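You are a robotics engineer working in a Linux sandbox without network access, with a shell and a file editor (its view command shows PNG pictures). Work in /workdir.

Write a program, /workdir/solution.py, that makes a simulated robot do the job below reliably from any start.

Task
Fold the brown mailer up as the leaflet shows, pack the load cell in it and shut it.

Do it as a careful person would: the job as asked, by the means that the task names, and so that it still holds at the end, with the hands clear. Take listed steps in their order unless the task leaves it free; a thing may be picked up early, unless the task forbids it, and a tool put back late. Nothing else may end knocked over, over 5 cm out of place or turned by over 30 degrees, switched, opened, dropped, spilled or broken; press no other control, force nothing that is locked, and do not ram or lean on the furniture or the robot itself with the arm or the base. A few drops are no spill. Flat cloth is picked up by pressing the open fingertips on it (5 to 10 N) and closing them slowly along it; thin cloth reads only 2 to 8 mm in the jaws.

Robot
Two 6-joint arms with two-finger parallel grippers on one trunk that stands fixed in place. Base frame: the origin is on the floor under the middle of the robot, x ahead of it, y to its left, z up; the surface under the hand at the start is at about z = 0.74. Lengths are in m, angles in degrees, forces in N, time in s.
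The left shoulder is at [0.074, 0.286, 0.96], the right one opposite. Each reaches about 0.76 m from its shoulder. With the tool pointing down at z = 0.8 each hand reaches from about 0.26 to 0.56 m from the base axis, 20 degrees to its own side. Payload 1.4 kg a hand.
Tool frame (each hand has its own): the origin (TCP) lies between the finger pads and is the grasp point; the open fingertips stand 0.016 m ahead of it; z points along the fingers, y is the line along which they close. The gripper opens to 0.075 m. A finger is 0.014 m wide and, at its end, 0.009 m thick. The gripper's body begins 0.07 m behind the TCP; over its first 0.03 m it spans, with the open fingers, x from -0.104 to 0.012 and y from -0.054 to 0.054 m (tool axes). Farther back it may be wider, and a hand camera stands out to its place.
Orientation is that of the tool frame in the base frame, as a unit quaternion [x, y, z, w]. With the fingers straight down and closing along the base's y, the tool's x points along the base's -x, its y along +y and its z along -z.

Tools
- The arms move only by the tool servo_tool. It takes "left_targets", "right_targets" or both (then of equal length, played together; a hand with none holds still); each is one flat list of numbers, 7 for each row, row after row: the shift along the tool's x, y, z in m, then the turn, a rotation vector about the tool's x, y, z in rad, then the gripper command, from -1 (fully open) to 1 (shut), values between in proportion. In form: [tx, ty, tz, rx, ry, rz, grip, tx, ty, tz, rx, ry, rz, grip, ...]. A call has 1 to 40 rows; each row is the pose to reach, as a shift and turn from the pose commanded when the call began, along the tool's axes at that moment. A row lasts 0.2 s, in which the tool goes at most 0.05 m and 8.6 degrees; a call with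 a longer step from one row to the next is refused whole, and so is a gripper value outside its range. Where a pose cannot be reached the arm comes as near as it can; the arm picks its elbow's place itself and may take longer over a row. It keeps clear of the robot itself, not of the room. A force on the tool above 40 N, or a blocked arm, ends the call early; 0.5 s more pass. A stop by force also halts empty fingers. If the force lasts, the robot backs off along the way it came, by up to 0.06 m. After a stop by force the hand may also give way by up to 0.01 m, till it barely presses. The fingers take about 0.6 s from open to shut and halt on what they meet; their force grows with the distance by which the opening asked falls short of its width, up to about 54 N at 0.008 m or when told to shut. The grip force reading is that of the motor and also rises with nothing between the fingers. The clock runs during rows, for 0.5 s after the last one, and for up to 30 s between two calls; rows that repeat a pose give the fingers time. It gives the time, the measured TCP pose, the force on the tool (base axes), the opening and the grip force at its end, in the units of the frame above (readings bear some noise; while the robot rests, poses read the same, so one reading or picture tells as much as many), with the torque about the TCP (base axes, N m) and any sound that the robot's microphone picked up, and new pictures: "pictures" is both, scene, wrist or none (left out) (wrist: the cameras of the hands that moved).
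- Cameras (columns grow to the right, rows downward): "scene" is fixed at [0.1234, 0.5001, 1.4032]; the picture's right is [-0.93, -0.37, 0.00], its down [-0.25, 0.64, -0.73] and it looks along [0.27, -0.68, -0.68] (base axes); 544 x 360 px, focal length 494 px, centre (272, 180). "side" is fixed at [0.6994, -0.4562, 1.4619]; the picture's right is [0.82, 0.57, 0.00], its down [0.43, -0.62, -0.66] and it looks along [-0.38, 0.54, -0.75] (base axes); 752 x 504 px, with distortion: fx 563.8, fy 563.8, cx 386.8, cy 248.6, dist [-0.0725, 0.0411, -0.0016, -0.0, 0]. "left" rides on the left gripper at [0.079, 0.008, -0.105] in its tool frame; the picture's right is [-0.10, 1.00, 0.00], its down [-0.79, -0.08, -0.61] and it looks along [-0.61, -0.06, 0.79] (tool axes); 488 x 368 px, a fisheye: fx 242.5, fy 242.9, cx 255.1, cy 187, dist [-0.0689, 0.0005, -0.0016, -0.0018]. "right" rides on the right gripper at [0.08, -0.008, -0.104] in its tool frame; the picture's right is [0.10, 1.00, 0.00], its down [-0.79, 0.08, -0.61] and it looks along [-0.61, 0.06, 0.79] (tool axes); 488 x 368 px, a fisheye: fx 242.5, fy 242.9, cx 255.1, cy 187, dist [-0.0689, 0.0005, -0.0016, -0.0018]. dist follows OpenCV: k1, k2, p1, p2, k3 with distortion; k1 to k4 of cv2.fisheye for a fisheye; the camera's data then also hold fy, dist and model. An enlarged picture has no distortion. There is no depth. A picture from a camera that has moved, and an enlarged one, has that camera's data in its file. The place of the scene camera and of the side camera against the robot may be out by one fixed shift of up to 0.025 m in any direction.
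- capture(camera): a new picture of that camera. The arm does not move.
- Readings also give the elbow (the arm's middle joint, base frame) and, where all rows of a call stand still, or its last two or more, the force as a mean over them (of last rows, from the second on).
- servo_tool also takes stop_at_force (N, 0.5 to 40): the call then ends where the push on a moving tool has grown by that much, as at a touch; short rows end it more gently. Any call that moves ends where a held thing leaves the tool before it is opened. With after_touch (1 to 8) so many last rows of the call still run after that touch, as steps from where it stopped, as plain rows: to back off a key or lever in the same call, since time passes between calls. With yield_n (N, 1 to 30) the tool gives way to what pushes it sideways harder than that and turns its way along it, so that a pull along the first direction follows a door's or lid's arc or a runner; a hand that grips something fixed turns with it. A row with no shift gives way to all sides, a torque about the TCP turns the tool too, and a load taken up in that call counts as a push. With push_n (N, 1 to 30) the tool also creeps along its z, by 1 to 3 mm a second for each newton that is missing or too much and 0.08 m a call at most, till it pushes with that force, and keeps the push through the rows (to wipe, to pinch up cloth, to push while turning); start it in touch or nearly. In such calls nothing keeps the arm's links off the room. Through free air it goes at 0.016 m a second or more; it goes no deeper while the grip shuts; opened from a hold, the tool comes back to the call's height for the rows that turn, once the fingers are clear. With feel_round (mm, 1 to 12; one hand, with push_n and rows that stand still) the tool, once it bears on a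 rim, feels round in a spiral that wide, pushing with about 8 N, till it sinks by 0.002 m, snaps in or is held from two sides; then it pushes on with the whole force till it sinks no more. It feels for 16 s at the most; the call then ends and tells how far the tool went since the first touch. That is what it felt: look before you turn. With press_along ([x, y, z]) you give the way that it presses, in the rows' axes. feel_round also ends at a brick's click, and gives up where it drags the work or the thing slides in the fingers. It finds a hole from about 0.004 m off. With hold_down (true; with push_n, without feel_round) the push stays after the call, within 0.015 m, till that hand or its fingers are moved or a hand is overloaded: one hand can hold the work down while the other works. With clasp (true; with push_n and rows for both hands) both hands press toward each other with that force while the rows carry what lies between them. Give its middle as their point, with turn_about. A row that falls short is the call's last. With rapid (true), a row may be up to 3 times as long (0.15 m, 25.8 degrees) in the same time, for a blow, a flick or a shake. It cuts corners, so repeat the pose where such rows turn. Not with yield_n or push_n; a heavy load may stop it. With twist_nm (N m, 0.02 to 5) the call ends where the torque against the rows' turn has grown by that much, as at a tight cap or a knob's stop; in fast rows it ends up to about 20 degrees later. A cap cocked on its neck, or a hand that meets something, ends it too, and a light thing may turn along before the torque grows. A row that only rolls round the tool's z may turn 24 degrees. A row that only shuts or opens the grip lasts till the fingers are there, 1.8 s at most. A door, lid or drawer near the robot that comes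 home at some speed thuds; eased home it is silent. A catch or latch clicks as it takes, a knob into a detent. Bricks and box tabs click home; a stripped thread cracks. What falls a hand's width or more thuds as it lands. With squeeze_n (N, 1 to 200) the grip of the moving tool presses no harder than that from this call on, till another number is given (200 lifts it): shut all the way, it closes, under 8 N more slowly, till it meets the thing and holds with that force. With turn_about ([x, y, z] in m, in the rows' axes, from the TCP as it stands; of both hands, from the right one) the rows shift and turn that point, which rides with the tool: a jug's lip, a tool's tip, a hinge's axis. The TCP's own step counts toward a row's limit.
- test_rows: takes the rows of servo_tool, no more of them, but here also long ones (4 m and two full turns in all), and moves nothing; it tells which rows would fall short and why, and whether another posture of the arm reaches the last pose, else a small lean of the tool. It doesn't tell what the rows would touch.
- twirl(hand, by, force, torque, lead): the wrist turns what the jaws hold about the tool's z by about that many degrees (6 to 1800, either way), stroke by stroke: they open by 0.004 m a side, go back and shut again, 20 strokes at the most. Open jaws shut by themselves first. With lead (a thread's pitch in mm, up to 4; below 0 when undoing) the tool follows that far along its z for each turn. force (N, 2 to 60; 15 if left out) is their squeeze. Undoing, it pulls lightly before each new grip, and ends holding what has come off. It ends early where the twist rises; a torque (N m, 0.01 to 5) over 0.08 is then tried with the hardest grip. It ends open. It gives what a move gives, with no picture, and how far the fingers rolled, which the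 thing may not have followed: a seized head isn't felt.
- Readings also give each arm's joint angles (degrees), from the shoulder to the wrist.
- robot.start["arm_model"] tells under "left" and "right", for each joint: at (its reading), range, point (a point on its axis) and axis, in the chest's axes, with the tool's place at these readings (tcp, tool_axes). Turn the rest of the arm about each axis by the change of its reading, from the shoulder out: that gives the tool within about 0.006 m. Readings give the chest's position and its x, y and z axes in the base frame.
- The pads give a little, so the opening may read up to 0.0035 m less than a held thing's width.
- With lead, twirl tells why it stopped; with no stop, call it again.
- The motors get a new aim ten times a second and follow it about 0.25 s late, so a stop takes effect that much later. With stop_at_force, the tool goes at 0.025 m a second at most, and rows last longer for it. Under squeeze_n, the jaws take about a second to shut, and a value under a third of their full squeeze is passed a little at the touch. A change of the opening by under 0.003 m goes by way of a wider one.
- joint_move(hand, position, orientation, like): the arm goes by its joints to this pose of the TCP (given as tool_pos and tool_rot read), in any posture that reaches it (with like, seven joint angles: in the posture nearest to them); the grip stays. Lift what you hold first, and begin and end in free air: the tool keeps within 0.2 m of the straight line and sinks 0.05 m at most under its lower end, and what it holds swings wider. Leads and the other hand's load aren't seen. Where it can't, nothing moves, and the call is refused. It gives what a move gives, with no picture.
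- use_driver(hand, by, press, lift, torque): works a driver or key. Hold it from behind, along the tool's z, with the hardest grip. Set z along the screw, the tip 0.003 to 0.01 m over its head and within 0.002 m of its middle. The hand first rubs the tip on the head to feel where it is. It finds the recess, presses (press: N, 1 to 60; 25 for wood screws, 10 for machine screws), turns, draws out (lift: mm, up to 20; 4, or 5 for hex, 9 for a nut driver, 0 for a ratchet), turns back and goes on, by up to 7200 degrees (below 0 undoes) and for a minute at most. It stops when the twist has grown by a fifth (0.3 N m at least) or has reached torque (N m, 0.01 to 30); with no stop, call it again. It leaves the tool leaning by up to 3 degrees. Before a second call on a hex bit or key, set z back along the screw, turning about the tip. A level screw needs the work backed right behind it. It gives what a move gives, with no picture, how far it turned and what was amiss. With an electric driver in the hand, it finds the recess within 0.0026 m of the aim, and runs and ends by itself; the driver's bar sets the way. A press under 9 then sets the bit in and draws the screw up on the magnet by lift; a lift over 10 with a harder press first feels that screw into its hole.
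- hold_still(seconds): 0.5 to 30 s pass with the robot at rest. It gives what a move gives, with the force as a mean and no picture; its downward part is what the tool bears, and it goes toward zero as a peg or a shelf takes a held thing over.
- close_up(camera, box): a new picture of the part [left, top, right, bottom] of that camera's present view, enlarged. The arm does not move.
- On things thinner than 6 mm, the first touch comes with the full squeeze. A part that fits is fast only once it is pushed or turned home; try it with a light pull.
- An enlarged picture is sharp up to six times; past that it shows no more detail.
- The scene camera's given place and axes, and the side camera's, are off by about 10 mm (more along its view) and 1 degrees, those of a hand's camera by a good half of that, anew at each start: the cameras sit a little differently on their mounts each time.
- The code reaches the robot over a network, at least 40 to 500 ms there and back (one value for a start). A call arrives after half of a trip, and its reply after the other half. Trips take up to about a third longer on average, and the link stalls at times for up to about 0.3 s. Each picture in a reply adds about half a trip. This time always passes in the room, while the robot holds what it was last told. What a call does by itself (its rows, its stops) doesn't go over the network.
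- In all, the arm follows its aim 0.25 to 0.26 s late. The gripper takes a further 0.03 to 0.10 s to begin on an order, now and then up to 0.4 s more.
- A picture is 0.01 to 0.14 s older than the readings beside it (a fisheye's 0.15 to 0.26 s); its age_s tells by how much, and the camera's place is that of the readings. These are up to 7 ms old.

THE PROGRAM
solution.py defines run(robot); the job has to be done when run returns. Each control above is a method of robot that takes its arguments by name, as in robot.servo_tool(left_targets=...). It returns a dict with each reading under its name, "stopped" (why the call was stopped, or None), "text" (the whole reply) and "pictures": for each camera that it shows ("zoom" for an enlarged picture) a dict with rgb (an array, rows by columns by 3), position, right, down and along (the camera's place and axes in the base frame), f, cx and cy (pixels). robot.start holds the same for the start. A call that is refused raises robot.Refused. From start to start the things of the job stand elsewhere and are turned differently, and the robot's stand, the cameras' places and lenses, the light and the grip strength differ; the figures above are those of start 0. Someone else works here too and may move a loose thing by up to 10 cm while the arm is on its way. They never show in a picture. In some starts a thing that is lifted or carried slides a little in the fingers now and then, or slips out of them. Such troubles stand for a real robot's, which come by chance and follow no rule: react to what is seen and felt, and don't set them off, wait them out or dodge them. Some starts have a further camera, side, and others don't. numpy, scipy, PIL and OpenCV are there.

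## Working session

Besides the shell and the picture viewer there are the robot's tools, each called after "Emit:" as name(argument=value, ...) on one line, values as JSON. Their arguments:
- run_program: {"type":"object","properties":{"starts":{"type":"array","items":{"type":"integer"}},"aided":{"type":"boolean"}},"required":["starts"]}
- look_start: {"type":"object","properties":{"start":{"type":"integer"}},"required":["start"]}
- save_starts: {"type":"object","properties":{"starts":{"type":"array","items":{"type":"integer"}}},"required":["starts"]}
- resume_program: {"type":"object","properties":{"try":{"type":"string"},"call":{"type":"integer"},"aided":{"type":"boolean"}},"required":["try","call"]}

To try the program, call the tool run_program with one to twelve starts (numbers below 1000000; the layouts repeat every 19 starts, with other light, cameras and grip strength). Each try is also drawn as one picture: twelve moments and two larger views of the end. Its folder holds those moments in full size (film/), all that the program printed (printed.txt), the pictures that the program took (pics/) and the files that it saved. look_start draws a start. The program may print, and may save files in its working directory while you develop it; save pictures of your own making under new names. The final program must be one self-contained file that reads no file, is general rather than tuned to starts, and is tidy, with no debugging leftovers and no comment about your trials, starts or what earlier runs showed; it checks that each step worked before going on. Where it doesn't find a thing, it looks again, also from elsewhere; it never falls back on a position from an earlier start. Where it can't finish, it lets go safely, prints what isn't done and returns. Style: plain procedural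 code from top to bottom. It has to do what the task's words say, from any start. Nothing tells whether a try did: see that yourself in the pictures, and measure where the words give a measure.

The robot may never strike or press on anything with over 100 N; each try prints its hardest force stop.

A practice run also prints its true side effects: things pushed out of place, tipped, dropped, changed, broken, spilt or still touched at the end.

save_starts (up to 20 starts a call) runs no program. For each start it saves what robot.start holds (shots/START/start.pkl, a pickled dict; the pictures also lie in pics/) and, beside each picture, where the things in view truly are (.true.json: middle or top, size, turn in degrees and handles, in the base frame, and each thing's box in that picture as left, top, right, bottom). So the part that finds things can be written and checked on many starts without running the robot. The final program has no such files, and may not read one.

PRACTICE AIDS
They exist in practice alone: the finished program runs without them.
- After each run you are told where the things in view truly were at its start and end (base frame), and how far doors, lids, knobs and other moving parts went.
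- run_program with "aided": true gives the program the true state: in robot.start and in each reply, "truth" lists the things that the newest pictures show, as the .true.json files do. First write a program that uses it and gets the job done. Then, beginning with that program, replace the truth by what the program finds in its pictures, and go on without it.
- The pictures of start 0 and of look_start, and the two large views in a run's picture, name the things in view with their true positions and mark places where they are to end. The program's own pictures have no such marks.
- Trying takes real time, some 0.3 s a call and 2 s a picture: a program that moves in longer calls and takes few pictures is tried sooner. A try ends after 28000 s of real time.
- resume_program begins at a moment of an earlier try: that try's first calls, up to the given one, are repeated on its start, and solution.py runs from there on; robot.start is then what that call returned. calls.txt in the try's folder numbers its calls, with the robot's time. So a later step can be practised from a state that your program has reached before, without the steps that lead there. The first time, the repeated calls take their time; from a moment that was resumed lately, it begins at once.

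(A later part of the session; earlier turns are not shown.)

Emit:
run_program(starts=[2,4,6,8,9,11,13,14,15,16,17,18], aided=true)

```text
start 2: the program ran to its end; ended at 790 s after 316 calls; force stops 1, the hardest at 40 N; side effects: none; picture: runs/081_start2/film.png
truly, at the start (base frame, m): brown mailer middle [0.384, -0.075, 0.741], turned -61.0 degrees; load cell middle [0.345, -0.251, 0.758], turned -69.0 degrees; brown mailer inside top [0.388, -0.073, 0.743], turned -61.0 degrees; brown mailer right front ear middle [0.369, -0.185, 0.741], turned to -0.0 degrees (shut 90.0, open 0.0); brown mailer front wall middle [0.325, -0.108, 0.741], turned to 0.0 degrees (shut 90.0, open 0.0); brown mailer right outer wall middle [0.432, -0.16, 0.741], turned to -0.0 degrees (shut 90.0, open 0.0); brown mailer right wall top middle [0.446, -0.184, 0.741], turned to -0.0 degrees (shut 90.0, open 0.0); red cable nut middle [0.435, -0.477, 0.897], turned -90.0 degrees; brown mailer right inner wall middle [0.459, -0.208, 0.741], turned to -0.0 degrees (shut 90.0, open 0.0); cable bushing middle [0.435, -0.477, 0.881], turned -90.0 degrees; blue head plate middle [0.435, -0.477, 0.869], turned -90.0 degrees; cracked rubber middle [0.465, -0.337, 0.748], turned -90.0 degrees; rubber middle [0.435, -0.477, 0.855], turned -90.0 degrees; neck disc middle [0.435, -0.477, 0.842], turned -90.0 degrees; rubber middle [0.435, -0.477, 0.83], turned -90.0 degrees; neck disc middle [0.435, -0.477, 0.817], turned -90.0 degrees
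truly, at the end (base frame, m): brown mailer middle [0.424, -0.08, 0.742], turned -56.0 degrees; load cell middle [0.593, -0.236, 0.758], turned 9.0 degrees; brown mailer inside top [0.428, -0.078, 0.743], turned -56.0 degrees; brown mailer front wall middle [0.37, -0.117, 0.751], turned to 23.3 degrees (shut 90.0, open 0.0); brown mailer right front ear middle [0.42, -0.189, 0.751], turned to 0.1 degrees (shut 90.0, open 0.0); brown mailer left front ear middle [0.321, -0.043, 0.751], turned to -0.0 degrees (shut 90.0, open 0.0); brown mailer right outer wall middle [0.479, -0.161, 0.742], turned to 0.7 degrees (shut 90.0, open 0.0); brown mailer right wall top middle [0.495, -0.184, 0.742], turned to -0.1 degrees (shut 90.0, open 0.0); brown mailer left outer wall middle [0.369, 0.001, 0.742], turned to 0.8 degrees (shut 90.0, open 0.0); brown mailer back wall middle [0.481, -0.041, 0.742], turned to 0.0 degrees (shut 90.0, open 0.0); brown mailer right back ear middle [0.529, -0.115, 0.742], turned to 0.5 degrees (shut 90.0, open 0.0); brown mailer right inner wall middle [0.51, -0.206, 0.742], turned to -0.0 degrees (shut 90.0, open 0.0); brown mailer left wall top middle [0.354, 0.024, 0.742], turned to -0.1 degrees (shut 90.0, open 0.0); brown mailer left back ear middle [0.43, 0.031, 0.742], turned to 0.9 degrees (shut 90.0, open 0.0); brown mailer left inner wall middle [0.338, 0.047, 0.743], turned to -0.1 degrees (shut 90.0, open 0.0); brown mailer lid middle [0.536, -0.004, 0.742], turned to -0.0 degrees (shut 90.0, open 0.0)
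truly, parts that move: brown mailer right front ear turns from 90 (shut) to 0 (open) degrees: -0 at the start, -0 to 0.1 on the way, 0.1 at the end; brown mailer front wall turns from 90 (shut) to 0 (open) degrees: 0 at the start, 0 to 41.8 on the way, 23.3 at the end; brown mailer right outer wall turns from 90 (shut) to 0 (open) degrees: -0 at the start, -0 to 1 on the way, 0.7 at the end; brown mailer right wall top turns from 90 (shut) to 0 (open) degrees: -0 at the start, -0.1 to -0 on the way, -0.1 at the end; brown mailer right inner wall turns from 90 (shut) to 0 (open) degrees: -0 at the start, -0 to -0 on the way, -0 at the end; brown mailer left back ear turns from 90 (shut) to 0 (open) degrees: 0 at the start, 0 to 1 on the way, 0.9 at the end; brown mailer left lid wing turns from 90 (shut) to 0 (open) degrees: 0 at the start, 0 to 0.1 on the way, 0.1 at the end; brown mailer back wall turns from 90 (shut) to 0 (open) degrees: -0 at the start, -0 to 0.1 on the way, 0 at the end

start 4: the program ran to its end; ended at 350 s after 180 calls; force stops 0; side effects: none; picture: runs/081_start4/film.png
truly, at the start (base frame, m): brown mailer middle [0.444, 0.128, 0.741], turned 168.0 degrees; load cell middle [0.586, 0.002, 0.758], turned -176.0 degrees; brown mailer inside top [0.443, 0.124, 0.743], turned 168.0 degrees; brown mailer right front ear middle [0.371, 0.212, 0.741], turned to -0.0 degrees (shut 90.0, open 0.0); brown mailer right inner wall middle [0.294, 0.16, 0.741], turned to -0.0 degrees (shut 90.0, open 0.0); brown mailer right wall top middle [0.321, 0.154, 0.741], turned to -0.0 degrees (shut 90.0, open 0.0); brown mailer right outer wall middle [0.348, 0.149, 0.741], turned to -0.0 degrees (shut 90.0, open 0.0); brown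 mailer right lid wing middle [0.337, 0.012, 0.741], turned to 0.0 degrees (shut 90.0, open 0.0); brown mailer front wall middle [0.458, 0.194, 0.741], turned to 0.0 degrees (shut 90.0, open 0.0); brown mailer tuck flap middle [0.402, -0.066, 0.741], turned to -0.0 degrees (shut 90.0, open 0.0); brown mailer right back ear middle [0.343, 0.081, 0.741], turned to 0.0 degrees (shut 90.0, open 0.0); brown mailer lid middle [0.415, -0.005, 0.741], turned to -0.0 degrees (shut 90.0, open 0.0); brown mailer back wall middle [0.429, 0.061, 0.741], turned to -0.0 degrees (shut 90.0, open 0.0); brown mailer left front ear middle [0.544, 0.174, 0.741], turned to -0.0 degrees (shut 90.0, open 0.0); brown mailer left lid wing middle [0.492, -0.022, 0.741], turned to 0.0 degrees (shut 90.0, open 0.0); brown mailer left outer wall middle [0.539, 0.107, 0.741], turned to -0.0 degrees (shut 90.0, open 0.0)
truly, at the end (base frame, m): brown mailer middle [0.444, 0.128, 0.741], turned 168.0 degrees; load cell middle [0.586, 0.002, 0.758], turned -176.0 degrees; brown mailer inside top [0.443, 0.124, 0.743], turned 168.0 degrees; red cable nut middle [0.485, -0.377, 0.897], turned -90.0 degrees; cable bushing middle [0.485, -0.377, 0.881], turned -90.0 degrees; blue head plate middle [0.485, -0.377, 0.869], turned -90.0 degrees; rubber middle [0.485, -0.377, 0.855], turned -90.0 degrees; neck disc middle [0.485, -0.377, 0.842], turned -90.0 degrees; rubber middle [0.485, -0.377, 0.83], turned -90.0 degrees; neck disc middle [0.485, -0.377, 0.817], turned -90.0 degrees; rubber middle [0.485, -0.377, 0.805], turned -90.0 degrees; neck disc middle [0.485, -0.377, 0.792], turned -90.0 degrees; rubber middle [0.485, -0.377, 0.78], turned -90.0 degrees; brown mailer right front ear middle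 [0.371, 0.212, 0.741], turned to -0.0 degrees (shut 90.0, open 0.0); brown mailer right inner wall middle [0.294, 0.16, 0.741], turned to -0.0 degrees (shut 90.0, open 0.0); brown mailer right wall top middle [0.321, 0.154, 0.741], turned to -0.0 degrees (shut 90.0, open 0.0)
truly, parts that move: brown mailer right front ear turns from 90 (shut) to 0 (open) degrees: -0 at the start, -0 to -0 on the way, -0 at the end; brown mailer right inner wall turns from 90 (shut) to 0 (open) degrees: -0 at the start, -0 to -0 on the way, -0 at the end; brown mailer right wall top turns from 90 (shut) to 0 (open) degrees: -0 at the start, -0 to -0 on the way, -0 at the end; brown mailer right outer wall turns from 90 (shut) to 0 (open) degrees: -0 at the start, -0 to -0 on the way, -0 at the end; brown mailer right lid wing turns from 90 (shut) to 0 (open) degrees: 0 at the start, 0 to 0 on the way, 0 at the end; brown mailer front wall turns from 90 (shut) to 0 (open) degrees: 0 at the start, 0 to 0 on the way, 0 at the end; brown mailer tuck flap turns from 90 (shut) to 0 (open) degrees: -0 at the start, -0 to -0 on the way, -0 at the end; brown mailer right back ear turns from 90 (shut) to 0 (open) degrees: 0 at the start, 0 to 0 on the way, 0 at the end

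start 6: the program ran to its end; ended at 1437 s after 767 calls; force stops 0; side effects: cell box lid is still touched; cell box flap is still touched; cell box right dust is still touched; picture: runs/081_start6/film.png
truly, at the start (base frame, m): brown mailer middle [0.283, 0.232, 0.741], turned -118.0 degrees; load cell middle [0.393, -0.057, 0.758], turned 55.0 degrees; brown mailer inside top [0.286, 0.23, 0.743], turned -118.0 degrees; red cable nut middle [0.385, -0.327, 0.897], turned -90.0 degrees; cable bushing middle [0.385, -0.327, 0.881], turned -90.0 degrees; blue head plate middle [0.385, -0.327, 0.869], turned -90.0 degrees; rubber middle [0.385, -0.327, 0.855], turned -90.0 degrees; neck disc middle [0.385, -0.327, 0.842], turned -90.0 degrees; rubber middle [0.385, -0.327, 0.83], turned -90.0 degrees; neck disc middle [0.385, -0.327, 0.817], turned -90.0 degrees; rubber middle [0.385, -0.327, 0.805], turned -90.0 degrees; neck disc middle [0.385, -0.327, 0.792], turned -90.0 degrees; rubber middle [0.385, -0.327, 0.78], turned -90.0 degrees; scrap tray middle [0.425, -0.472, 0.752], turned -90.0 degrees; brown mailer front wall middle [0.223, 0.264, 0.741], turned to 0.0 degrees (shut 90.0, open 0.0); brown mailer left front ear middle [0.265, 0.342, 0.741], turned to -0.0 degrees (shut 90.0, open 0.0)
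truly, at the end (base frame, m): brown mailer middle [0.421, 0.168, 0.741], turned -85.0 degrees; load cell middle [0.425, 0.173, 0.761], turned 52.0 degrees; brown mailer inside top [0.425, 0.169, 0.743], turned -85.0 degrees; brown mailer right lid wing middle [0.468, 0.127, 0.833], turned to 172.0 degrees (shut 90.0, open 0.0); brown mailer tuck flap middle [0.458, 0.171, 0.893], turned to 31.6 degrees (shut 90.0, open 0.0); brown mailer lid middle [0.467, 0.172, 0.833], turned to -1.0 degrees (shut 90.0, open 0.0); brown mailer right wall top middle [0.427, 0.098, 0.791], turned to 78.3 degrees (shut 90.0, open 0.0); brown mailer right back ear middle [0.452, 0.1, 0.765], turned to 89.3 degrees (shut 90.0, open 0.0); brown mailer right inner wall middle [0.426, 0.102, 0.768], turned to 100.7 degrees (shut 90.0, open 0.0); brown mailer right outer wall middle [0.427, 0.095, 0.766], turned to 89.5 degrees (shut 90.0, open 0.0); brown mailer back wall middle [0.465, 0.172, 0.766], turned to 89.0 degrees (shut 90.0, open 0.0); brown mailer left lid wing middle [0.445, 0.23, 0.834], turned to 98.0 degrees (shut 90.0, open 0.0); brown mailer right front ear middle [0.401, 0.096, 0.765], turned to 89.3 degrees (shut 90.0, open 0.0); brown mailer front wall middle [0.377, 0.165, 0.766], turned to 89.1 degrees (shut 90.0, open 0.0); brown mailer left wall top middle [0.415, 0.238, 0.791], turned to 78.7 degrees (shut 90.0, open 0.0); brown mailer left back ear middle [0.441, 0.24, 0.765], turned to 89.3 degrees (shut 90.0, open 0.0)
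truly, parts that move: brown mailer front wall turns from 90 (shut) to 0 (open) degrees: 0 at the start, 0 to 105.2 on the way, 89.1 at the end; brown mailer left front ear turns from 90 (shut) to 0 (open) degrees: -0 at the start, -0 to 136.9 on the way, 89.3 at the end; brown mailer left outer wall turns from 90 (shut) to 0 (open) degrees: -0 at the start, -0 to 90.5 on the way, 89.5 at the end; brown mailer left wall top turns from 90 (shut) to 0 (open) degrees: -0 at the start, -0.1 to 95.6 on the way, 78.7 at the end; brown mailer left inner wall turns from 90 (shut) to 0 (open) degrees: -0 at the start, -0 to 111.5 on the way, 100.3 at the end; brown mailer left back ear turns from 90 (shut) to 0 (open) degrees: 0 at the start, -2.5 to 156 on the way, 89.3 at the end; brown mailer back wall turns from 90 (shut) to 0 (open) degrees: -0 at the start, -0 to 136.4 on the way, 89 at the end; brown mailer right front ear turns from 90 (shut) to 0 (open) degrees: -0 at the start, -0 to 137.7 on the way, 89.3 at the end

start 8: the program ran to its end; ended at 619 s after 297 calls; force stops 0; side effects: cell box on the floor; picture: runs/081_start8/film.png
truly, at the start (base frame, m): brown mailer middle [0.351, 0.118, 0.741], turned -61.0 degrees; load cell middle [0.596, 0.008, 0.758], turned 162.0 degrees; brown mailer inside top [0.355, 0.12, 0.743], turned -61.0 degrees; red cable nut middle [0.485, -0.377, 0.897], turned -90.0 degrees; brown mailer left wall top middle [0.291, 0.229, 0.741], turned to -0.0 degrees (shut 90.0, open 0.0); brown mailer left inner wall middle [0.278, 0.252, 0.741], turned to -0.0 degrees (shut 90.0, open 0.0); brown mailer left outer wall middle [0.304, 0.204, 0.741], turned to -0.0 degrees (shut 90.0, open 0.0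); cable bushing middle [0.485, -0.377, 0.881], turned -90.0 degrees; brown mailer left back ear middle [0.367, 0.228, 0.741], turned to 0.0 degrees (shut 90.0, open 0.0); blue head plate middle [0.485, -0.377, 0.869], turned -90.0 degrees; rubber middle [0.485, -0.377, 0.855], turned -90.0 degrees; brown mailer left front ear middle [0.25, 0.164, 0.741], turned to -0.0 degrees (shut 90.0, open 0.0); neck disc middle [0.485, -0.377, 0.842], turned -90.0 degrees; rubber middle [0.485, -0.377, 0.83], turned -90.0 degrees; brown mailer left lid wing middle [0.432, 0.253, 0.741], turned to 0.0 degrees (shut 90.0, open 0.0); neck disc middle [0.485, -0.377, 0.817], turned -90.0 degrees
truly, at the end (base frame, m): brown mailer middle [0.451, 0.746, 0.015], turned 31.0 degrees; load cell middle [0.604, -0.137, 0.758], turned 149.0 degrees; brown mailer inside top [0.453, 0.743, 0.013], turned 31.0 degrees; red cable nut middle [0.485, -0.377, 0.897], turned -90.0 degrees; cable bushing middle [0.485, -0.377, 0.881], turned -90.0 degrees; blue head plate middle [0.485, -0.377, 0.869], turned -90.0 degrees; rubber middle [0.485, -0.377, 0.855], turned -90.0 degrees; neck disc middle [0.485, -0.377, 0.842], turned -90.0 degrees; rubber middle [0.485, -0.377, 0.83], turned -90.0 degrees; neck disc middle [0.485, -0.377, 0.817], turned -90.0 degrees; rubber middle [0.485, -0.377, 0.805], turned -90.0 degrees; neck disc middle [0.485, -0.377, 0.792], turned -90.0 degrees; rubber middle [0.485, -0.377, 0.78], turned -90.0 degrees; cracked rubber middle [0.515, -0.237, 0.748], turned -90.0 degrees; scrap tray middle [0.525, -0.522, 0.752], turned -90.0 degrees
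truly, parts that move: brown mailer left wall top turns from 90 (shut) to 0 (open) degrees: -0 at the start, -0.1 to -0 on the way, -0.1 at the end; brown mailer left inner wall turns from 90 (shut) to 0 (open) degrees: -0 at the start, -0.1 to -0 on the way, -0.1 at the end; brown mailer left outer wall turns from 90 (shut) to 0 (open) degrees: -0 at the start, -0 to 1 on the way, 0.7 at the end; brown mailer left back ear turns from 90 (shut) to 0 (open) degrees: 0 at the start, 0 to 0.7 on the way, 0.7 at the end; brown mailer left front ear turns from 90 (shut) to 0 (open) degrees: -0 at the start, -0 to 0.1 on the way, 0 at the end; brown mailer left lid wing turns from 90 (shut) to 0 (open) degrees: 0 at the start, 0 to 0.3 on the way, 0.3 at the end; brown mailer back wall turns from 90 (shut) to 0 (open) degrees: -0 at the start, -0.1 to 0.3 on the way, -0.1 at the end; brown mailer lid turns from 90 (shut) to 0 (open) degrees: -0 at the start, -0.5 to 0.1 on the way, -0.5 at the end

start 9: the program ran to its end; ended at 846 s after 316 calls; force stops 0; side effects: none; picture: runs/081_start9/film.png
truly, at the start (base frame, m): brown mailer middle [0.247, 0.026, 0.741], turned -53.0 degrees; load cell middle [0.415, -0.17, 0.758], turned 161.0 degrees; brown mailer inside top [0.25, 0.028, 0.743], turned -53.0 degrees; brown mailer back wall middle [0.302, 0.067, 0.741], turned to -0.0 degrees (shut 90.0, open 0.0); brown mailer lid middle [0.356, 0.107, 0.741], turned to -0.0 degrees (shut 90.0, open 0.0); brown mailer right inner wall middle [0.338, -0.097, 0.741], turned to -0.0 degrees (shut 90.0, open 0.0); brown mailer left lid wing middle [0.309, 0.171, 0.741], turned to 0.0 degrees (shut 90.0, open 0.0); brown mailer left back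 ear middle [0.248, 0.137, 0.741], turned to 0.0 degrees (shut 90.0, open 0.0); brown mailer right lid wing middle [0.403, 0.044, 0.741], turned to 0.0 degrees (shut 90.0, open 0.0); brown mailer right back ear middle [0.353, -0.005, 0.741], turned to 0.0 degrees (shut 90.0, open 0.0); brown mailer right wall top middle [0.322, -0.075, 0.741], turned to -0.0 degrees (shut 90.0, open 0.0); brown mailer tuck flap middle [0.406, 0.145, 0.741], turned to -0.0 degrees (shut 90.0, open 0.0); brown mailer right outer wall middle [0.306, -0.053, 0.741], turned to -0.0 degrees (shut 90.0, open 0.0); brown mailer left outer wall middle [0.188, 0.105, 0.741], turned to -0.0 degrees (shut 90.0, open 0.0); brown mailer right front ear middle [0.246, -0.085, 0.741], turned to -0.0 degrees (shut 90.0, open 0.0); brown mailer left wall top middle [0.172, 0.127, 0.741], turned to -0.0 degrees (shut 90.0, open 0.0)
truly, at the end (base frame, m): brown mailer middle [0.335, 0.022, 0.741], turned -39.0 degrees; load cell middle [0.492, -0.241, 0.758], turned 150.0 degrees; brown mailer inside top [0.338, 0.025, 0.743], turned -39.0 degrees; brown mailer left back ear middle [0.308, 0.129, 0.742], turned to 0.8 degrees (shut 90.0, open 0.0); brown mailer left outer wall middle [0.259, 0.083, 0.742], turned to 0.4 degrees (shut 90.0, open 0.0); brown mailer back wall middle [0.378, 0.075, 0.742], turned to 0.0 degrees (shut 90.0, open 0.0); brown mailer left wall top middle [0.237, 0.101, 0.742], turned to -0.1 degrees (shut 90.0, open 0.0); brown mailer left front ear middle [0.225, 0.025, 0.746], turned to 0.0 degrees (shut 90.0, open 0.0); brown mailer left inner wall middle [0.216, 0.118, 0.742], turned to -0.1 degrees (shut 90.0, open 0.0); brown mailer left lid wing middle [0.359, 0.177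, 0.742], turned to 0.4 degrees (shut 90.0, open 0.0); brown mailer front wall middle [0.293, -0.031, 0.746], turned to 11.8 degrees (shut 90.0, open 0.0); brown mailer lid middle [0.42, 0.127, 0.742], turned to 0.0 degrees (shut 90.0, open 0.0); red cable nut middle [0.385, -0.477, 0.897], turned -90.0 degrees; cable bushing middle [0.385, -0.477, 0.881], turned -90.0 degrees; brown mailer right back ear middle [0.446, 0.018, 0.742], turned to 0.5 degrees (shut 90.0, open 0.0); brown mailer right outer wall middle [0.411, -0.04, 0.742], turned to 0.8 degrees (shut 90.0, open 0.0)
truly, parts that move: brown mailer back wall turns from 90 (shut) to 0 (open) degrees: -0 at the start, -0 to 0.2 on the way, 0 at the end; brown mailer lid turns from 90 (shut) to 0 (open) degrees: -0 at the start, -0.1 to 0.1 on the way, 0 at the end; brown mailer right inner wall turns from 90 (shut) to 0 (open) degrees: -0 at the start, -0 to -0 on the way, -0 at the end; brown mailer left lid wing turns from 90 (shut) to 0 (open) degrees: 0 at the start, 0 to 0.4 on the way, 0.4 at the end; brown mailer left back ear turns from 90 (shut) to 0 (open) degrees: 0 at the start, 0 to 0.9 on the way, 0.8 at the end; brown mailer right lid wing turns from 90 (shut) to 0 (open) degrees: 0 at the start, 0 to 0.2 on the way, 0.2 at the end; brown mailer right back ear turns from 90 (shut) to 0 (open) degrees: 0 at the start, 0 to 0.5 on the way, 0.5 at the end; brown mailer right wall top turns from 90 (shut) to 0 (open) degrees: -0 at the start, -0.1 to -0 on the way, -0.1 at the end

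start 11: the program ran to its end; ended at 689 s after 316 calls; force stops 0; side effects: none; picture: runs/081_start11/film.png
truly, at the start (base frame, m): brown mailer middle [0.316, 0.095, 0.741], turned 161.0 degrees; load cell middle [0.406, -0.132, 0.758], turned 93.0 degrees; brown mailer inside top [0.315, 0.091, 0.743], turned 161.0 degrees; brown mailer left lid wing middle [0.347, -0.059, 0.741], turned to 0.0 degrees (shut 90.0, open 0.0); brown mailer lid middle [0.272, -0.033, 0.741], turned to -0.0 degrees (shut 90.0, open 0.0); brown mailer tuck flap middle [0.251, -0.093, 0.741], turned to -0.0 degrees (shut 90.0, open 0.0); brown mailer left back ear middle [0.378, 0.003, 0.741], turned to 0.0 degrees (shut 90.0, open 0.0); brown mailer back wall middle [0.294, 0.03, 0.741], turned to -0.0 degrees (shut 90.0, open 0.0); brown mailer right front ear middle [0.254, 0.187, 0.741], turned to -0.0 degrees (shut 90.0, open 0.0); brown mailer front wall middle [0.338, 0.159, 0.741], turned to 0.0 degrees (shut 90.0, open 0.0); brown mailer right outer wall middle [0.223, 0.127, 0.741], turned to -0.0 degrees (shut 90.0, open 0.0); brown mailer right lid wing middle [0.197, -0.008, 0.741], turned to 0.0 degrees (shut 90.0, open 0.0); brown mailer right wall top middle [0.197, 0.136, 0.741], turned to -0.0 degrees (shut 90.0, open 0.0); brown mailer right inner wall middle [0.171, 0.144, 0.741], turned to -0.0 degrees (shut 90.0, open 0.0); brown mailer left outer wall middle [0.409, 0.063, 0.741], turned to -0.0 degrees (shut 90.0, open 0.0); brown mailer right back ear middle [0.21, 0.06, 0.741], turned to 0.0 degrees (shut 90.0, open 0.0)
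truly, at the end (base frame, m): brown mailer middle [0.311, 0.029, 0.741], turned 156.0 degrees; load cell middle [0.502, -0.186, 0.758], turned 82.0 degrees; brown mailer inside top [0.309, 0.026, 0.743], turned 156.0 degrees; brown mailer front wall middle [0.338, 0.091, 0.748], turned to 15.9 degrees (shut 90.0, open 0.0); brown mailer left front ear middle [0.418, 0.054, 0.748], turned to 0.1 degrees (shut 90.0, open 0.0); brown mailer left outer wall middle [0.4, -0.01, 0.742], turned to 0.3 degrees (shut 90.0, open 0.0); brown mailer right front ear middle [0.256, 0.125, 0.748], turned to 0.0 degrees (shut 90.0, open 0.0); brown mailer left wall top middle [0.426, -0.022, 0.742], turned to -0.0 degrees (shut 90.0, open 0.0); brown mailer back wall middle [0.283, -0.034, 0.742], turned to 0.0 degrees (shut 90.0, open 0.0); brown mailer right outer wall middle [0.221, 0.069, 0.742], turned to 0.6 degrees (shut 90.0, open 0.0); brown mailer left back ear middle [0.364, -0.068, 0.742], turned to 0.6 degrees (shut 90.0, open 0.0); brown mailer left inner wall middle [0.45, -0.033, 0.742], turned to -0.0 degrees (shut 90.0, open 0.0); brown mailer right wall top middle [0.196, 0.08, 0.742], turned to -0.2 degrees (shut 90.0, open 0.0); brown mailer right back ear middle [0.203, 0.004, 0.742], turned to 0.9 degrees (shut 90.0, open 0.0); red cable nut middle [0.385, -0.427, 0.897], turned -90.0 degrees; cable bushing middle [0.385, -0.427, 0.881], turned -90.0 degrees
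truly, parts that move: brown mailer left lid wing turns from 90 (shut) to 0 (open) degrees: 0 at the start, 0 to 0.1 on the way, 0.1 at the end; brown mailer lid turns from 90 (shut) to 0 (open) degrees: -0 at the start, -0.1 to 0.1 on the way, -0 at the end; brown mailer tuck flap turns from 90 (shut) to 0 (open) degrees: -0 at the start, -0 to -0 on the way, 0 at the end; brown mailer left back ear turns from 90 (shut) to 0 (open) degrees: 0 at the start, 0 to 0.7 on the way, 0.6 at the end; brown mailer back wall turns from 90 (shut) to 0 (open) degrees: -0 at the start, -0 to 0.2 on the way, 0 at the end; brown mailer right front ear turns from 90 (shut) to 0 (open) degrees: -0 at the start, -0 to -0 on the way, 0 at the end; brown mailer front wall turns from 90 (shut) to 0 (open) degrees: 0 at the start, 0 to 22.9 on the way, 15.9 at the end; brown mailer right outer wall turns from 90 (shut) to 0 (open) degrees: -0 at the start, -0 to 0.9 on the way, 0.6 at the end

start 13: the program ran to its end; ended at 733 s after 304 calls; force stops 3, the hardest at 40 N; side effects: none; picture: runs/081_start13/film.png
truly, at the start (base frame, m): brown mailer middle [0.402, 0.144, 0.741], turned 158.0 degrees; load cell middle [0.577, -0.107, 0.758], turned 45.0 degrees; brown mailer inside top [0.401, 0.141, 0.743], turned 158.0 degrees; brown mailer right outer wall middle [0.311, 0.181, 0.741], turned to -0.0 degrees (shut 90.0, open 0.0); brown mailer right front ear middle [0.345, 0.24, 0.741], turned to -0.0 degrees (shut 90.0, open 0.0); brown mailer right wall top middle [0.285, 0.192, 0.741], turned to -0.0 degrees (shut 90.0, open 0.0); brown mailer front wall middle [0.428, 0.207, 0.741], turned to 0.0 degrees (shut 90.0, open 0.0); brown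 mailer right inner wall middle [0.26, 0.202, 0.741], turned to -0.0 degrees (shut 90.0, open 0.0); brown mailer right back ear middle [0.295, 0.116, 0.741], turned to 0.0 degrees (shut 90.0, open 0.0); red cable nut middle [0.485, -0.327, 0.897], turned -90.0 degrees; cable bushing middle [0.485, -0.327, 0.881], turned -90.0 degrees; brown mailer back wall middle [0.376, 0.081, 0.741], turned to -0.0 degrees (shut 90.0, open 0.0); blue head plate middle [0.485, -0.327, 0.869], turned -90.0 degrees; rubber middle [0.485, -0.327, 0.855], turned -90.0 degrees; neck disc middle [0.485, -0.327, 0.842], turned -90.0 degrees; rubber middle [0.485, -0.327, 0.83], turned -90.0 degrees
truly, at the end (base frame, m): brown mailer middle [0.392, 0.113, 0.741], turned 158.0 degrees; load cell middle [0.577, -0.107, 0.758], turned 45.0 degrees; brown mailer inside top [0.39, 0.109, 0.743], turned 158.0 degrees; brown mailer front wall middle [0.416, 0.175, 0.749], turned to 19.3 degrees (shut 90.0, open 0.0); brown mailer right front ear middle [0.334, 0.206, 0.749], turned to 0.0 degrees (shut 90.0, open 0.0); brown mailer right outer wall middle [0.301, 0.149, 0.742], turned to 0.9 degrees (shut 90.0, open 0.0); brown mailer left front ear middle [0.498, 0.141, 0.749], turned to 0.1 degrees (shut 90.0, open 0.0); brown mailer right wall top middle [0.275, 0.159, 0.742], turned to -0.1 degrees (shut 90.0, open 0.0); brown mailer back wall middle [0.366, 0.049, 0.742], turned to 0.0 degrees (shut 90.0, open 0.0); brown mailer right back ear middle [0.285, 0.083, 0.742], turned to 0.6 degrees (shut 90.0, open 0.0); brown mailer left outer wall middle [0.483, 0.077, 0.742], turned to 0.2 degrees (shut 90.0, open 0.0); brown mailer right inner wall middle [0.25, 0.169, 0.743], turned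 to -0.1 degrees (shut 90.0, open 0.0); brown mailer left wall top middle [0.509, 0.066, 0.742], turned to -0.2 degrees (shut 90.0, open 0.0); brown mailer left back ear middle [0.449, 0.018, 0.742], turned to 0.8 degrees (shut 90.0, open 0.0); brown mailer lid middle [0.342, -0.013, 0.742], turned to -0.0 degrees (shut 90.0, open 0.0); brown mailer left inner wall middle [0.534, 0.056, 0.742], turned to -0.1 degrees (shut 90.0, open 0.0)
truly, parts that move: brown mailer right outer wall turns from 90 (shut) to 0 (open) degrees: -0 at the start, -0 to 1 on the way, 0.9 at the end; brown mailer right front ear turns from 90 (shut) to 0 (open) degrees: -0 at the start, -0 to -0 on the way, 0 at the end; brown mailer right wall top turns from 90 (shut) to 0 (open) degrees: -0 at the start, -0.1 to -0 on the way, -0.1 at the end; brown mailer front wall turns from 90 (shut) to 0 (open) degrees: 0 at the start, 0 to 42.3 on the way, 19.3 at the end; brown mailer right inner wall turns from 90 (shut) to 0 (open) degrees: -0 at the start, -0.1 to -0 on the way, -0.1 at the end; brown mailer right back ear turns from 90 (shut) to 0 (open) degrees: 0 at the start, 0 to 0.7 on the way, 0.6 at the end; brown mailer back wall turns from 90 (shut) to 0 (open) degrees: -0 at the start, -0 to 0.1 on the way, 0 at the end; brown mailer left outer wall turns from 90 (shut) to 0 (open) degrees: -0 at the start, -0 to 0.5 on the way, 0.2 at the end

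start 14: the program ran to its end; ended at 1264 s after 316 calls; force stops 0; side effects: none; picture: runs/081_start14/film.png
truly, at the start (base frame, m): brown mailer middle [0.245, 0.207, 0.741], turned -67.0 degrees; load cell middle [0.437, -0.001, 0.758], turned -148.0 degrees; brown mailer inside top [0.249, 0.209, 0.743], turned -67.0 degrees; red cable nut middle [0.385, -0.277, 0.897], turned -90.0 degrees; cable bushing middle [0.385, -0.277, 0.881], turned -90.0 degrees; blue head plate middle [0.385, -0.277, 0.869], turned -90.0 degrees; rubber middle [0.385, -0.277, 0.855], turned -90.0 degrees; neck disc middle [0.385, -0.277, 0.842], turned -90.0 degrees; rubber middle [0.385, -0.277, 0.83], turned -90.0 degrees; neck disc middle [0.385, -0.277, 0.817], turned -90.0 degrees; rubber middle [0.385, -0.277, 0.805], turned -90.0 degrees; neck disc middle [0.385, -0.277, 0.792], turned -90.0 degrees; rubber middle [0.385, -0.277, 0.78], turned -90.0 degrees; brown mailer left lid wing middle [0.338, 0.334, 0.741], turned to 0.0 degrees (shut 90.0, open 0.0); scrap tray middle [0.425, -0.422, 0.752], turned -90.0 degrees; brown mailer left back ear middle [0.271, 0.315, 0.741], turned to 0.0 degrees (shut 90.0, open 0.0)
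truly, at the end (base frame, m): brown mailer middle [0.331, 0.265, 0.742], turned -27.0 degrees; load cell middle [0.48, -0.038, 0.758], turned 180.0 degrees; brown mailer inside top [0.333, 0.269, 0.743], turned -27.0 degrees; brown mailer back wall middle [0.362, 0.327, 0.742], turned to 0.0 degrees (shut 90.0, open 0.0); brown mailer left back ear middle [0.282, 0.365, 0.742], turned to 0.1 degrees (shut 90.0, open 0.0); brown mailer right back ear middle [0.44, 0.285, 0.742], turned to 0.3 degrees (shut 90.0, open 0.0); brown mailer front wall middle [0.301, 0.205, 0.742], turned to 0.1 degrees (shut 90.0, open 0.0); brown mailer lid middle [0.392, 0.386, 0.742], turned to 0.2 degrees (shut 90.0, open 0.0); brown mailer left outer wall middle [0.244, 0.31, 0.742], turned to 0.2 degrees (shut 90.0, open 0.0); brown mailer right outer wall middle [0.419, 0.221, 0.742], turned to 0.0 degrees (shut 90.0, open 0.0); brown mailer left lid wing middle [0.322, 0.422, 0.742], turned to 0.5 degrees (shut 90.0, open 0.0); brown mailer right lid wing middle [0.463, 0.351, 0.742], turned to 0.2 degrees (shut 90.0, open 0.0); brown mailer left wall top middle [0.219, 0.322, 0.742], turned to -0.0 degrees (shut 90.0, open 0.0); brown mailer right wall top middle [0.444, 0.209, 0.742], turned to -0.0 degrees (shut 90.0, open 0.0); brown mailer left front ear middle [0.222, 0.246, 0.742], turned to 0.0 degrees (shut 90.0, open 0.0); brown mailer right front ear middle [0.38, 0.166, 0.742], turned to 0.0 degrees (shut 90.0, open 0.0)
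truly, parts that move: brown mailer left lid wing turns from 90 (shut) to 0 (open) degrees: 0 at the start, 0 to 0.5 on the way, 0.5 at the end; brown mailer left back ear turns from 90 (shut) to 0 (open) degrees: 0 at the start, 0 to 0.1 on the way, 0.1 at the end; brown mailer left wall top turns from 90 (shut) to 0 (open) degrees: -0 at the start, -0 to -0 on the way, -0 at the end; brown mailer back wall turns from 90 (shut) to 0 (open) degrees: -0 at the start, -0 to 0.1 on the way, 0 at the end; brown mailer left outer wall turns from 90 (shut) to 0 (open) degrees: -0 at the start, -0 to 0.4 on the way, 0.2 at the end; brown mailer lid turns from 90 (shut) to 0 (open) degrees: -0 at the start, -0 to 0.2 on the way, 0.2 at the end; brown mailer left inner wall turns from 90 (shut) to 0 (open) degrees: -0 at the start, -0 to -0 on the way, -0 at the end; brown mailer right back ear turns from 90 (shut) to 0 (open) degrees: 0 at the start, 0 to 0.4 on the way, 0.3 at the end

start 15: the program ran to its end; ended at 755 s after 316 calls; force stops 2, the hardest at 40 N; side effects: none; picture: runs/081_start15/film.png
truly, at the start (base frame, m): brown mailer middle [0.331, 0.099, 0.741], turned -65.0 degrees; load cell middle [0.564, 0.011, 0.758], turned -112.0 degrees; brown mailer inside top [0.335, 0.101, 0.743], turned -65.0 degrees; red cable nut middle [0.435, -0.327, 0.897], turned -90.0 degrees; cable bushing middle [0.435, -0.327, 0.881], turned -90.0 degrees; blue head plate middle [0.435, -0.327, 0.869], turned -90.0 degrees; rubber middle [0.435, -0.327, 0.855], turned -90.0 degrees; neck disc middle [0.435, -0.327, 0.842], turned -90.0 degrees; rubber middle [0.435, -0.327, 0.83], turned -90.0 degrees; neck disc middle [0.435, -0.327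, 0.817], turned -90.0 degrees; brown mailer left back ear middle [0.355, 0.208, 0.741], turned to 0.0 degrees (shut 90.0, open 0.0); rubber middle [0.435, -0.327, 0.805], turned -90.0 degrees; brown mailer left outer wall middle [0.29, 0.188, 0.741], turned to -0.0 degrees (shut 90.0, open 0.0); brown mailer left wall top middle [0.278, 0.214, 0.741], turned to -0.0 degrees (shut 90.0, open 0.0); brown mailer left inner wall middle [0.267, 0.238, 0.741], turned to -0.0 degrees (shut 90.0, open 0.0); neck disc middle [0.435, -0.327, 0.792], turned -90.0 degrees
truly, at the end (base frame, m): brown mailer middle [0.513, 0.131, 0.741], turned -44.0 degrees; load cell middle [0.597, -0.09, 0.758], turned -123.0 degrees; brown mailer inside top [0.516, 0.134, 0.743], turned -44.0 degrees; brown mailer left outer wall middle [0.442, 0.199, 0.742], turned to 0.7 degrees (shut 90.0, open 0.0); brown mailer left front ear middle [0.404, 0.145, 0.749], turned to 0.1 degrees (shut 90.0, open 0.0); brown mailer front wall middle [0.467, 0.083, 0.749], turned to 19.4 degrees (shut 90.0, open 0.0); brown mailer left wall top middle [0.422, 0.218, 0.742], turned to -0.1 degrees (shut 90.0, open 0.0); brown mailer left back ear middle [0.496, 0.241, 0.742], turned to 1.0 degrees (shut 90.0, open 0.0); brown mailer left inner wall middle [0.403, 0.237, 0.742], turned to -0.1 degrees (shut 90.0, open 0.0); brown mailer back wall middle [0.561, 0.181, 0.742], turned to 0.1 degrees (shut 90.0, open 0.0); red cable nut middle [0.435, -0.327, 0.897], turned -90.0 degrees; brown mailer right front ear middle [0.532, 0.023, 0.749], turned to 0.5 degrees (shut 90.0, open 0.0); brown mailer left lid wing middle [0.55, 0.284, 0.742], turned to 0.5 degrees (shut 90.0, open 0.0); brown mailer right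 outer wall middle [0.584, 0.064, 0.742], turned to 0.3 degrees (shut 90.0, open 0.0); cable bushing middle [0.435, -0.327, 0.881], turned -90.0 degrees; brown mailer lid middle [0.607, 0.229, 0.742], turned to -0.1 degrees (shut 90.0, open 0.0)
truly, parts that move: brown mailer left back ear turns from 90 (shut) to 0 (open) degrees: 0 at the start, 0 to 1 on the way, 1 at the end; brown mailer left outer wall turns from 90 (shut) to 0 (open) degrees: -0 at the start, -0 to 1.3 on the way, 0.7 at the end; brown mailer left wall top turns from 90 (shut) to 0 (open) degrees: -0 at the start, -0.2 to -0 on the way, -0.1 at the end; brown mailer left inner wall turns from 90 (shut) to 0 (open) degrees: -0 at the start, -0.1 to -0 on the way, -0.1 at the end; brown mailer back wall turns from 90 (shut) to 0 (open) degrees: -0 at the start, -0.1 to 0.2 on the way, 0.1 at the end; brown mailer lid turns from 90 (shut) to 0 (open) degrees: -0 at the start, -0.1 to 0.3 on the way, -0.1 at the end; brown mailer left lid wing turns from 90 (shut) to 0 (open) degrees: 0 at the start, 0 to 0.5 on the way, 0.5 at the end; brown mailer right back ear turns from 90 (shut) to 0 (open) degrees: 0 at the start, 0 to 0.9 on the way, 0.8 at the end

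start 16: the program ran to its end; ended at 1365 s after 762 calls; force stops 0; side effects: cell box lid is still touched; cell box flap is still touched; cell box right dust is still touched; picture: runs/081_start16/film.png
truly, at the start (base frame, m): brown mailer middle [0.356, 0.103, 0.741], turned -56.0 degrees; load cell middle [0.463, -0.094, 0.758], turned 109.0 degrees; brown mailer inside top [0.359, 0.105, 0.743], turned -56.0 degrees; red cable nut middle [0.435, -0.377, 0.897], turned -90.0 degrees; cable bushing middle [0.435, -0.377, 0.881], turned -90.0 degrees; blue head plate middle [0.435, -0.377, 0.869], turned -90.0 degrees; rubber middle [0.435, -0.377, 0.855], turned -90.0 degrees; brown mailer left back ear middle [0.363, 0.213, 0.741], turned to 0.0 degrees (shut 90.0, open 0.0); brown mailer left wall top middle [0.286, 0.207, 0.741], turned to -0.0 degrees (shut 90.0, open 0.0); brown mailer left outer wall middle [0.302, 0.184, 0.741], turned to -0.0 degrees (shut 90.0, open 0.0); brown mailer left inner wall middle [0.271, 0.23, 0.741], turned to -0.0 degrees (shut 90.0, open 0.0); neck disc middle [0.435, -0.377, 0.842], turned -90.0 degrees; rubber middle [0.435, -0.377, 0.83], turned -90.0 degrees; brown mailer left lid wing middle [0.425, 0.244, 0.741], turned to 0.0 degrees (shut 90.0, open 0.0); neck disc middle [0.435, -0.377, 0.817], turned -90.0 degrees; brown mailer left front ear middle [0.251, 0.139, 0.741], turned to -0.0 degrees (shut 90.0, open 0.0)
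truly, at the end (base frame, m): brown mailer middle [0.452, 0.125, 0.741], turned -86.0 degrees; load cell middle [0.453, 0.126, 0.761], turned 109.0 degrees; brown mailer inside top [0.456, 0.126, 0.743], turned -86.0 degrees; brown mailer right lid wing middle [0.503, 0.084, 0.833], turned to 172.0 degrees (shut 90.0, open 0.0); brown mailer tuck flap middle [0.497, 0.128, 0.893], turned to 34.0 degrees (shut 90.0, open 0.0); brown mailer lid middle [0.502, 0.129, 0.833], turned to -2.6 degrees (shut 90.0, open 0.0); brown mailer right wall top middle [0.456, 0.055, 0.791], turned to 80.2 degrees (shut 90.0, open 0.0); brown mailer right back ear middle [0.483, 0.057, 0.765], turned to 89.3 degrees (shut 90.0, open 0.0); brown mailer right inner wall middle [0.456, 0.059, 0.768], turned to 98.8 degrees (shut 90.0, open 0.0); brown mailer right outer wall middle [0.456, 0.052, 0.766], turned to 89.5 degrees (shut 90.0, open 0.0); brown mailer back wall middle [0.497, 0.128, 0.766], turned to 86.9 degrees (shut 90.0, open 0.0); brown mailer left lid wing middle [0.482, 0.188, 0.835], turned to 96.5 degrees (shut 90.0, open 0.0); brown mailer right front ear middle [0.43, 0.054, 0.765], turned to 89.3 degrees (shut 90.0, open 0.0); brown mailer front wall middle [0.407, 0.123, 0.766], turned to 88.8 degrees (shut 90.0, open 0.0); brown mailer left wall top middle [0.447, 0.196, 0.791], turned to 79.3 degrees (shut 90.0, open 0.0); brown mailer left back ear middle [0.474, 0.197, 0.765], turned to 89.3 degrees (shut 90.0, open 0.0)
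truly, parts that move: brown mailer left back ear turns from 90 (shut) to 0 (open) degrees: 0 at the start, -2.7 to 157.5 on the way, 89.3 at the end; brown mailer left wall top turns from 90 (shut) to 0 (open) degrees: -0 at the start, -0.1 to 96.2 on the way, 79.3 at the end; brown mailer left outer wall turns from 90 (shut) to 0 (open) degrees: -0 at the start, -0 to 90.6 on the way, 89.5 at the end; brown mailer left inner wall turns from 90 (shut) to 0 (open) degrees: -0 at the start, -0.1 to 110.4 on the way, 99.7 at the end; brown mailer left lid wing turns from 90 (shut) to 0 (open) degrees: 0 at the start, -0.2 to 172 on the way, 96.5 at the end; brown mailer left front ear turns from 90 (shut) to 0 (open) degrees: -0 at the start, -0 to 137.2 on the way, 89.3 at the end; brown mailer back wall turns from 90 (shut) to 0 (open) degrees: -0 at the start, -1.7 to 136.6 on the way, 86.9 at the end; brown mailer lid turns from 90 (shut) to 0 (open) degrees: -0 at the start, -3.3 to 9.7 on the way, -2.6 at the end

start 17: the program ran to its end; ended at 695 s after 304 calls; force stops 1, the hardest at 40 N; side effects: none; picture: runs/081_start17/film.png
truly, at the start (base frame, m): brown mailer middle [0.491, 0.187, 0.741], turned 132.0 degrees; load cell middle [0.59, -0.086, 0.758], turned -166.0 degrees; brown mailer inside top [0.488, 0.184, 0.743], turned 132.0 degrees; red cable nut middle [0.485, -0.277, 0.897], turned -90.0 degrees; cable bushing middle [0.485, -0.277, 0.881], turned -90.0 degrees; blue head plate middle [0.485, -0.277, 0.869], turned -90.0 degrees; rubber middle [0.485, -0.277, 0.855], turned -90.0 degrees; neck disc middle [0.485, -0.277, 0.842], turned -90.0 degrees; rubber middle [0.485, -0.277, 0.83], turned -90.0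 degrees; neck disc middle [0.485, -0.277, 0.817], turned -90.0 degrees; brown mailer right back ear middle [0.383, 0.209, 0.741], turned to 0.0 degrees (shut 90.0, open 0.0); brown mailer right inner wall middle [0.39, 0.301, 0.741], turned to -0.0 degrees (shut 90.0, open 0.0); rubber middle [0.485, -0.277, 0.805], turned -90.0 degrees; brown mailer right lid wing middle [0.337, 0.156, 0.741], turned to 0.0 degrees (shut 90.0, open 0.0); brown mailer right wall top middle [0.408, 0.281, 0.741], turned to -0.0 degrees (shut 90.0, open 0.0); neck disc middle [0.485, -0.277, 0.792], turned -90.0 degrees
truly, at the end (base frame, m): brown mailer middle [0.32, 0.035, 0.741], turned 132.0 degrees; load cell middle [0.59, -0.086, 0.758], turned -166.0 degrees; brown mailer inside top [0.317, 0.032, 0.743], turned 132.0 degrees; red cable nut middle [0.485, -0.277, 0.897], turned -90.0 degrees; cable bushing middle [0.485, -0.277, 0.881], turned -90.0 degrees; blue head plate middle [0.485, -0.277, 0.869], turned -90.0 degrees; rubber middle [0.485, -0.277, 0.855], turned -90.0 degrees; neck disc middle [0.485, -0.277, 0.842], turned -90.0 degrees; rubber middle [0.485, -0.277, 0.83], turned -90.0 degrees; neck disc middle [0.485, -0.277, 0.817], turned -90.0 degrees; rubber middle [0.485, -0.277, 0.805], turned -90.0 degrees; neck disc middle [0.485, -0.277, 0.792], turned -90.0 degrees; rubber middle [0.485, -0.277, 0.78], turned -90.0 degrees; brown mailer right front ear middle [0.31, 0.144, 0.751], turned to 0.0 degrees (shut 90.0, open 0.0); brown mailer right inner wall middle [0.218, 0.148, 0.742], turned to -0.1 degrees (shut 90.0, open 0.0); brown mailer right wall top middle [0.236, 0.128, 0.742], turned to -0.1 degrees (shut 90.0, open 0.0)
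truly, parts that move: brown mailer right back ear turns from 90 (shut) to 0 (open) degrees: 0 at the start, 0 to 0.9 on the way, 0.8 at the end; brown mailer right inner wall turns from 90 (shut) to 0 (open) degrees: -0 at the start, -0.1 to -0 on the way, -0.1 at the end; brown mailer right lid wing turns from 90 (shut) to 0 (open) degrees: 0 at the start, 0 to 0.3 on the way, 0.2 at the end; brown mailer right wall top turns from 90 (shut) to 0 (open) degrees: -0 at the start, -0.2 to -0 on the way, -0.1 at the end; brown mailer right outer wall turns from 90 (shut) to 0 (open) degrees: -0 at the start, -0 to 1 on the way, 0.3 at the end; brown mailer back wall turns from 90 (shut) to 0 (open) degrees: -0 at the start, -0 to 0.2 on the way, 0.1 at the end; brown mailer front wall turns from 90 (shut) to 0 (open) degrees: 0 at the start, 0 to 23.5 on the way, 23.2 at the end; brown mailer lid turns from 90 (shut) to 0 (open) degrees: -0 at the start, -0.2 to 0.1 on the way, -0.2 at the end

start 18: the program ran to its end; ended at 806 s after 316 calls; force stops 1, the hardest at 40 N; side effects: none; picture: runs/081_start18/film.png
truly, at the start (base frame, m): brown mailer middle [0.419, 0.126, 0.741], turned -120.0 degrees; load cell middle [0.665, -0.032, 0.758], turned 155.0 degrees; brown mailer inside top [0.423, 0.124, 0.743], turned -120.0 degrees; brown mailer right inner wall middle [0.342, -0.006, 0.741], turned to -0.0 degrees (shut 90.0, open 0.0); brown mailer right wall top middle [0.356, 0.017, 0.741], turned to -0.0 degrees (shut 90.0, open 0.0); brown mailer right outer wall middle [0.37, 0.041, 0.741], turned to -0.0 degrees (shut 90.0, open 0.0); brown mailer front wall middle [0.361, 0.16, 0.741], turned to 0.0 degrees (shut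 90.0, open 0.0); brown mailer right back ear middle [0.433, 0.015, 0.741], turned to 0.0 degrees (shut 90.0, open 0.0); brown mailer right front ear middle [0.317, 0.083, 0.741], turned to -0.0 degrees (shut 90.0, open 0.0); brown mailer left front ear middle [0.406, 0.236, 0.741], turned to -0.0 degrees (shut 90.0, open 0.0); brown mailer right lid wing middle [0.496, -0.011, 0.741], turned to 0.0 degrees (shut 90.0, open 0.0); brown mailer left outer wall middle [0.469, 0.21, 0.741], turned to -0.0 degrees (shut 90.0, open 0.0); red cable nut middle [0.535, -0.327, 0.897], turned -90.0 degrees; brown mailer back wall middle [0.479, 0.091, 0.741], turned to -0.0 degrees (shut 90.0, open 0.0); blue head plate middle [0.535, -0.327, 0.869], turned -90.0 degrees; brown mailer left wall top middle [0.483, 0.234, 0.741], turned to -0.0 degrees (shut 90.0, open 0.0)
truly, at the end (base frame, m): brown mailer middle [0.395, 0.147, 0.742], turned -120.0 degrees; load cell middle [0.607, -0.09, 0.758], turned 127.0 degrees; brown mailer inside top [0.398, 0.145, 0.743], turned -120.0 degrees; brown mailer front wall middle [0.337, 0.181, 0.748], turned to 16.3 degrees (shut 90.0, open 0.0); brown mailer left front ear middle [0.382, 0.257, 0.748], turned to -0.0 degrees (shut 90.0, open 0.0); brown mailer left outer wall middle [0.444, 0.232, 0.742], turned to 0.2 degrees (shut 90.0, open 0.0); brown mailer right front ear middle [0.293, 0.104, 0.748], turned to 0.0 degrees (shut 90.0, open 0.0); brown mailer left wall top middle [0.458, 0.256, 0.742], turned to -0.1 degrees (shut 90.0, open 0.0); brown mailer back wall middle [0.454, 0.113, 0.742], turned to 0.0 degrees (shut 90.0, open 0.0); brown mailer right outer wall middle [0.346, 0.063, 0.742], turned to 0.9 degrees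 (shut 90.0, open 0.0); brown mailer left back ear middle [0.497, 0.19, 0.742], turned to 0.6 degrees (shut 90.0, open 0.0); brown mailer left inner wall middle [0.472, 0.28, 0.742], turned to -0.0 degrees (shut 90.0, open 0.0); brown mailer right wall top middle [0.332, 0.039, 0.742], turned to -0.1 degrees (shut 90.0, open 0.0); brown mailer right back ear middle [0.408, 0.037, 0.742], turned to 0.8 degrees (shut 90.0, open 0.0); brown mailer right inner wall middle [0.318, 0.015, 0.743], turned to -0.1 degrees (shut 90.0, open 0.0); brown mailer lid middle [0.512, 0.079, 0.742], turned to -0.0 degrees (shut 90.0, open 0.0)
truly, parts that move: brown mailer right inner wall turns from 90 (shut) to 0 (open) degrees: -0 at the start, -0.1 to -0 on the way, -0.1 at the end; brown mailer right wall top turns from 90 (shut) to 0 (open) degrees: -0 at the start, -0.1 to -0 on the way, -0.1 at the end; brown mailer right outer wall turns from 90 (shut) to 0 (open) degrees: -0 at the start, -0 to 1 on the way, 0.9 at the end; brown mailer front wall turns from 90 (shut) to 0 (open) degrees: 0 at the start, 0 to 40 on the way, 16.3 at the end; brown mailer right back ear turns from 90 (shut) to 0 (open) degrees: 0 at the start, 0 to 0.8 on the way, 0.8 at the end; brown mailer right front ear turns from 90 (shut) to 0 (open) degrees: -0 at the start, -0 to -0 on the way, 0 at the end; brown mailer left front ear turns from 90 (shut) to 0 (open) degrees: -0 at the start, -0 to -0 on the way, -0 at the end; brown mailer right lid wing turns from 90 (shut) to 0 (open) degrees: 0 at the start, 0 to 0 on the way, 0 at the end
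```

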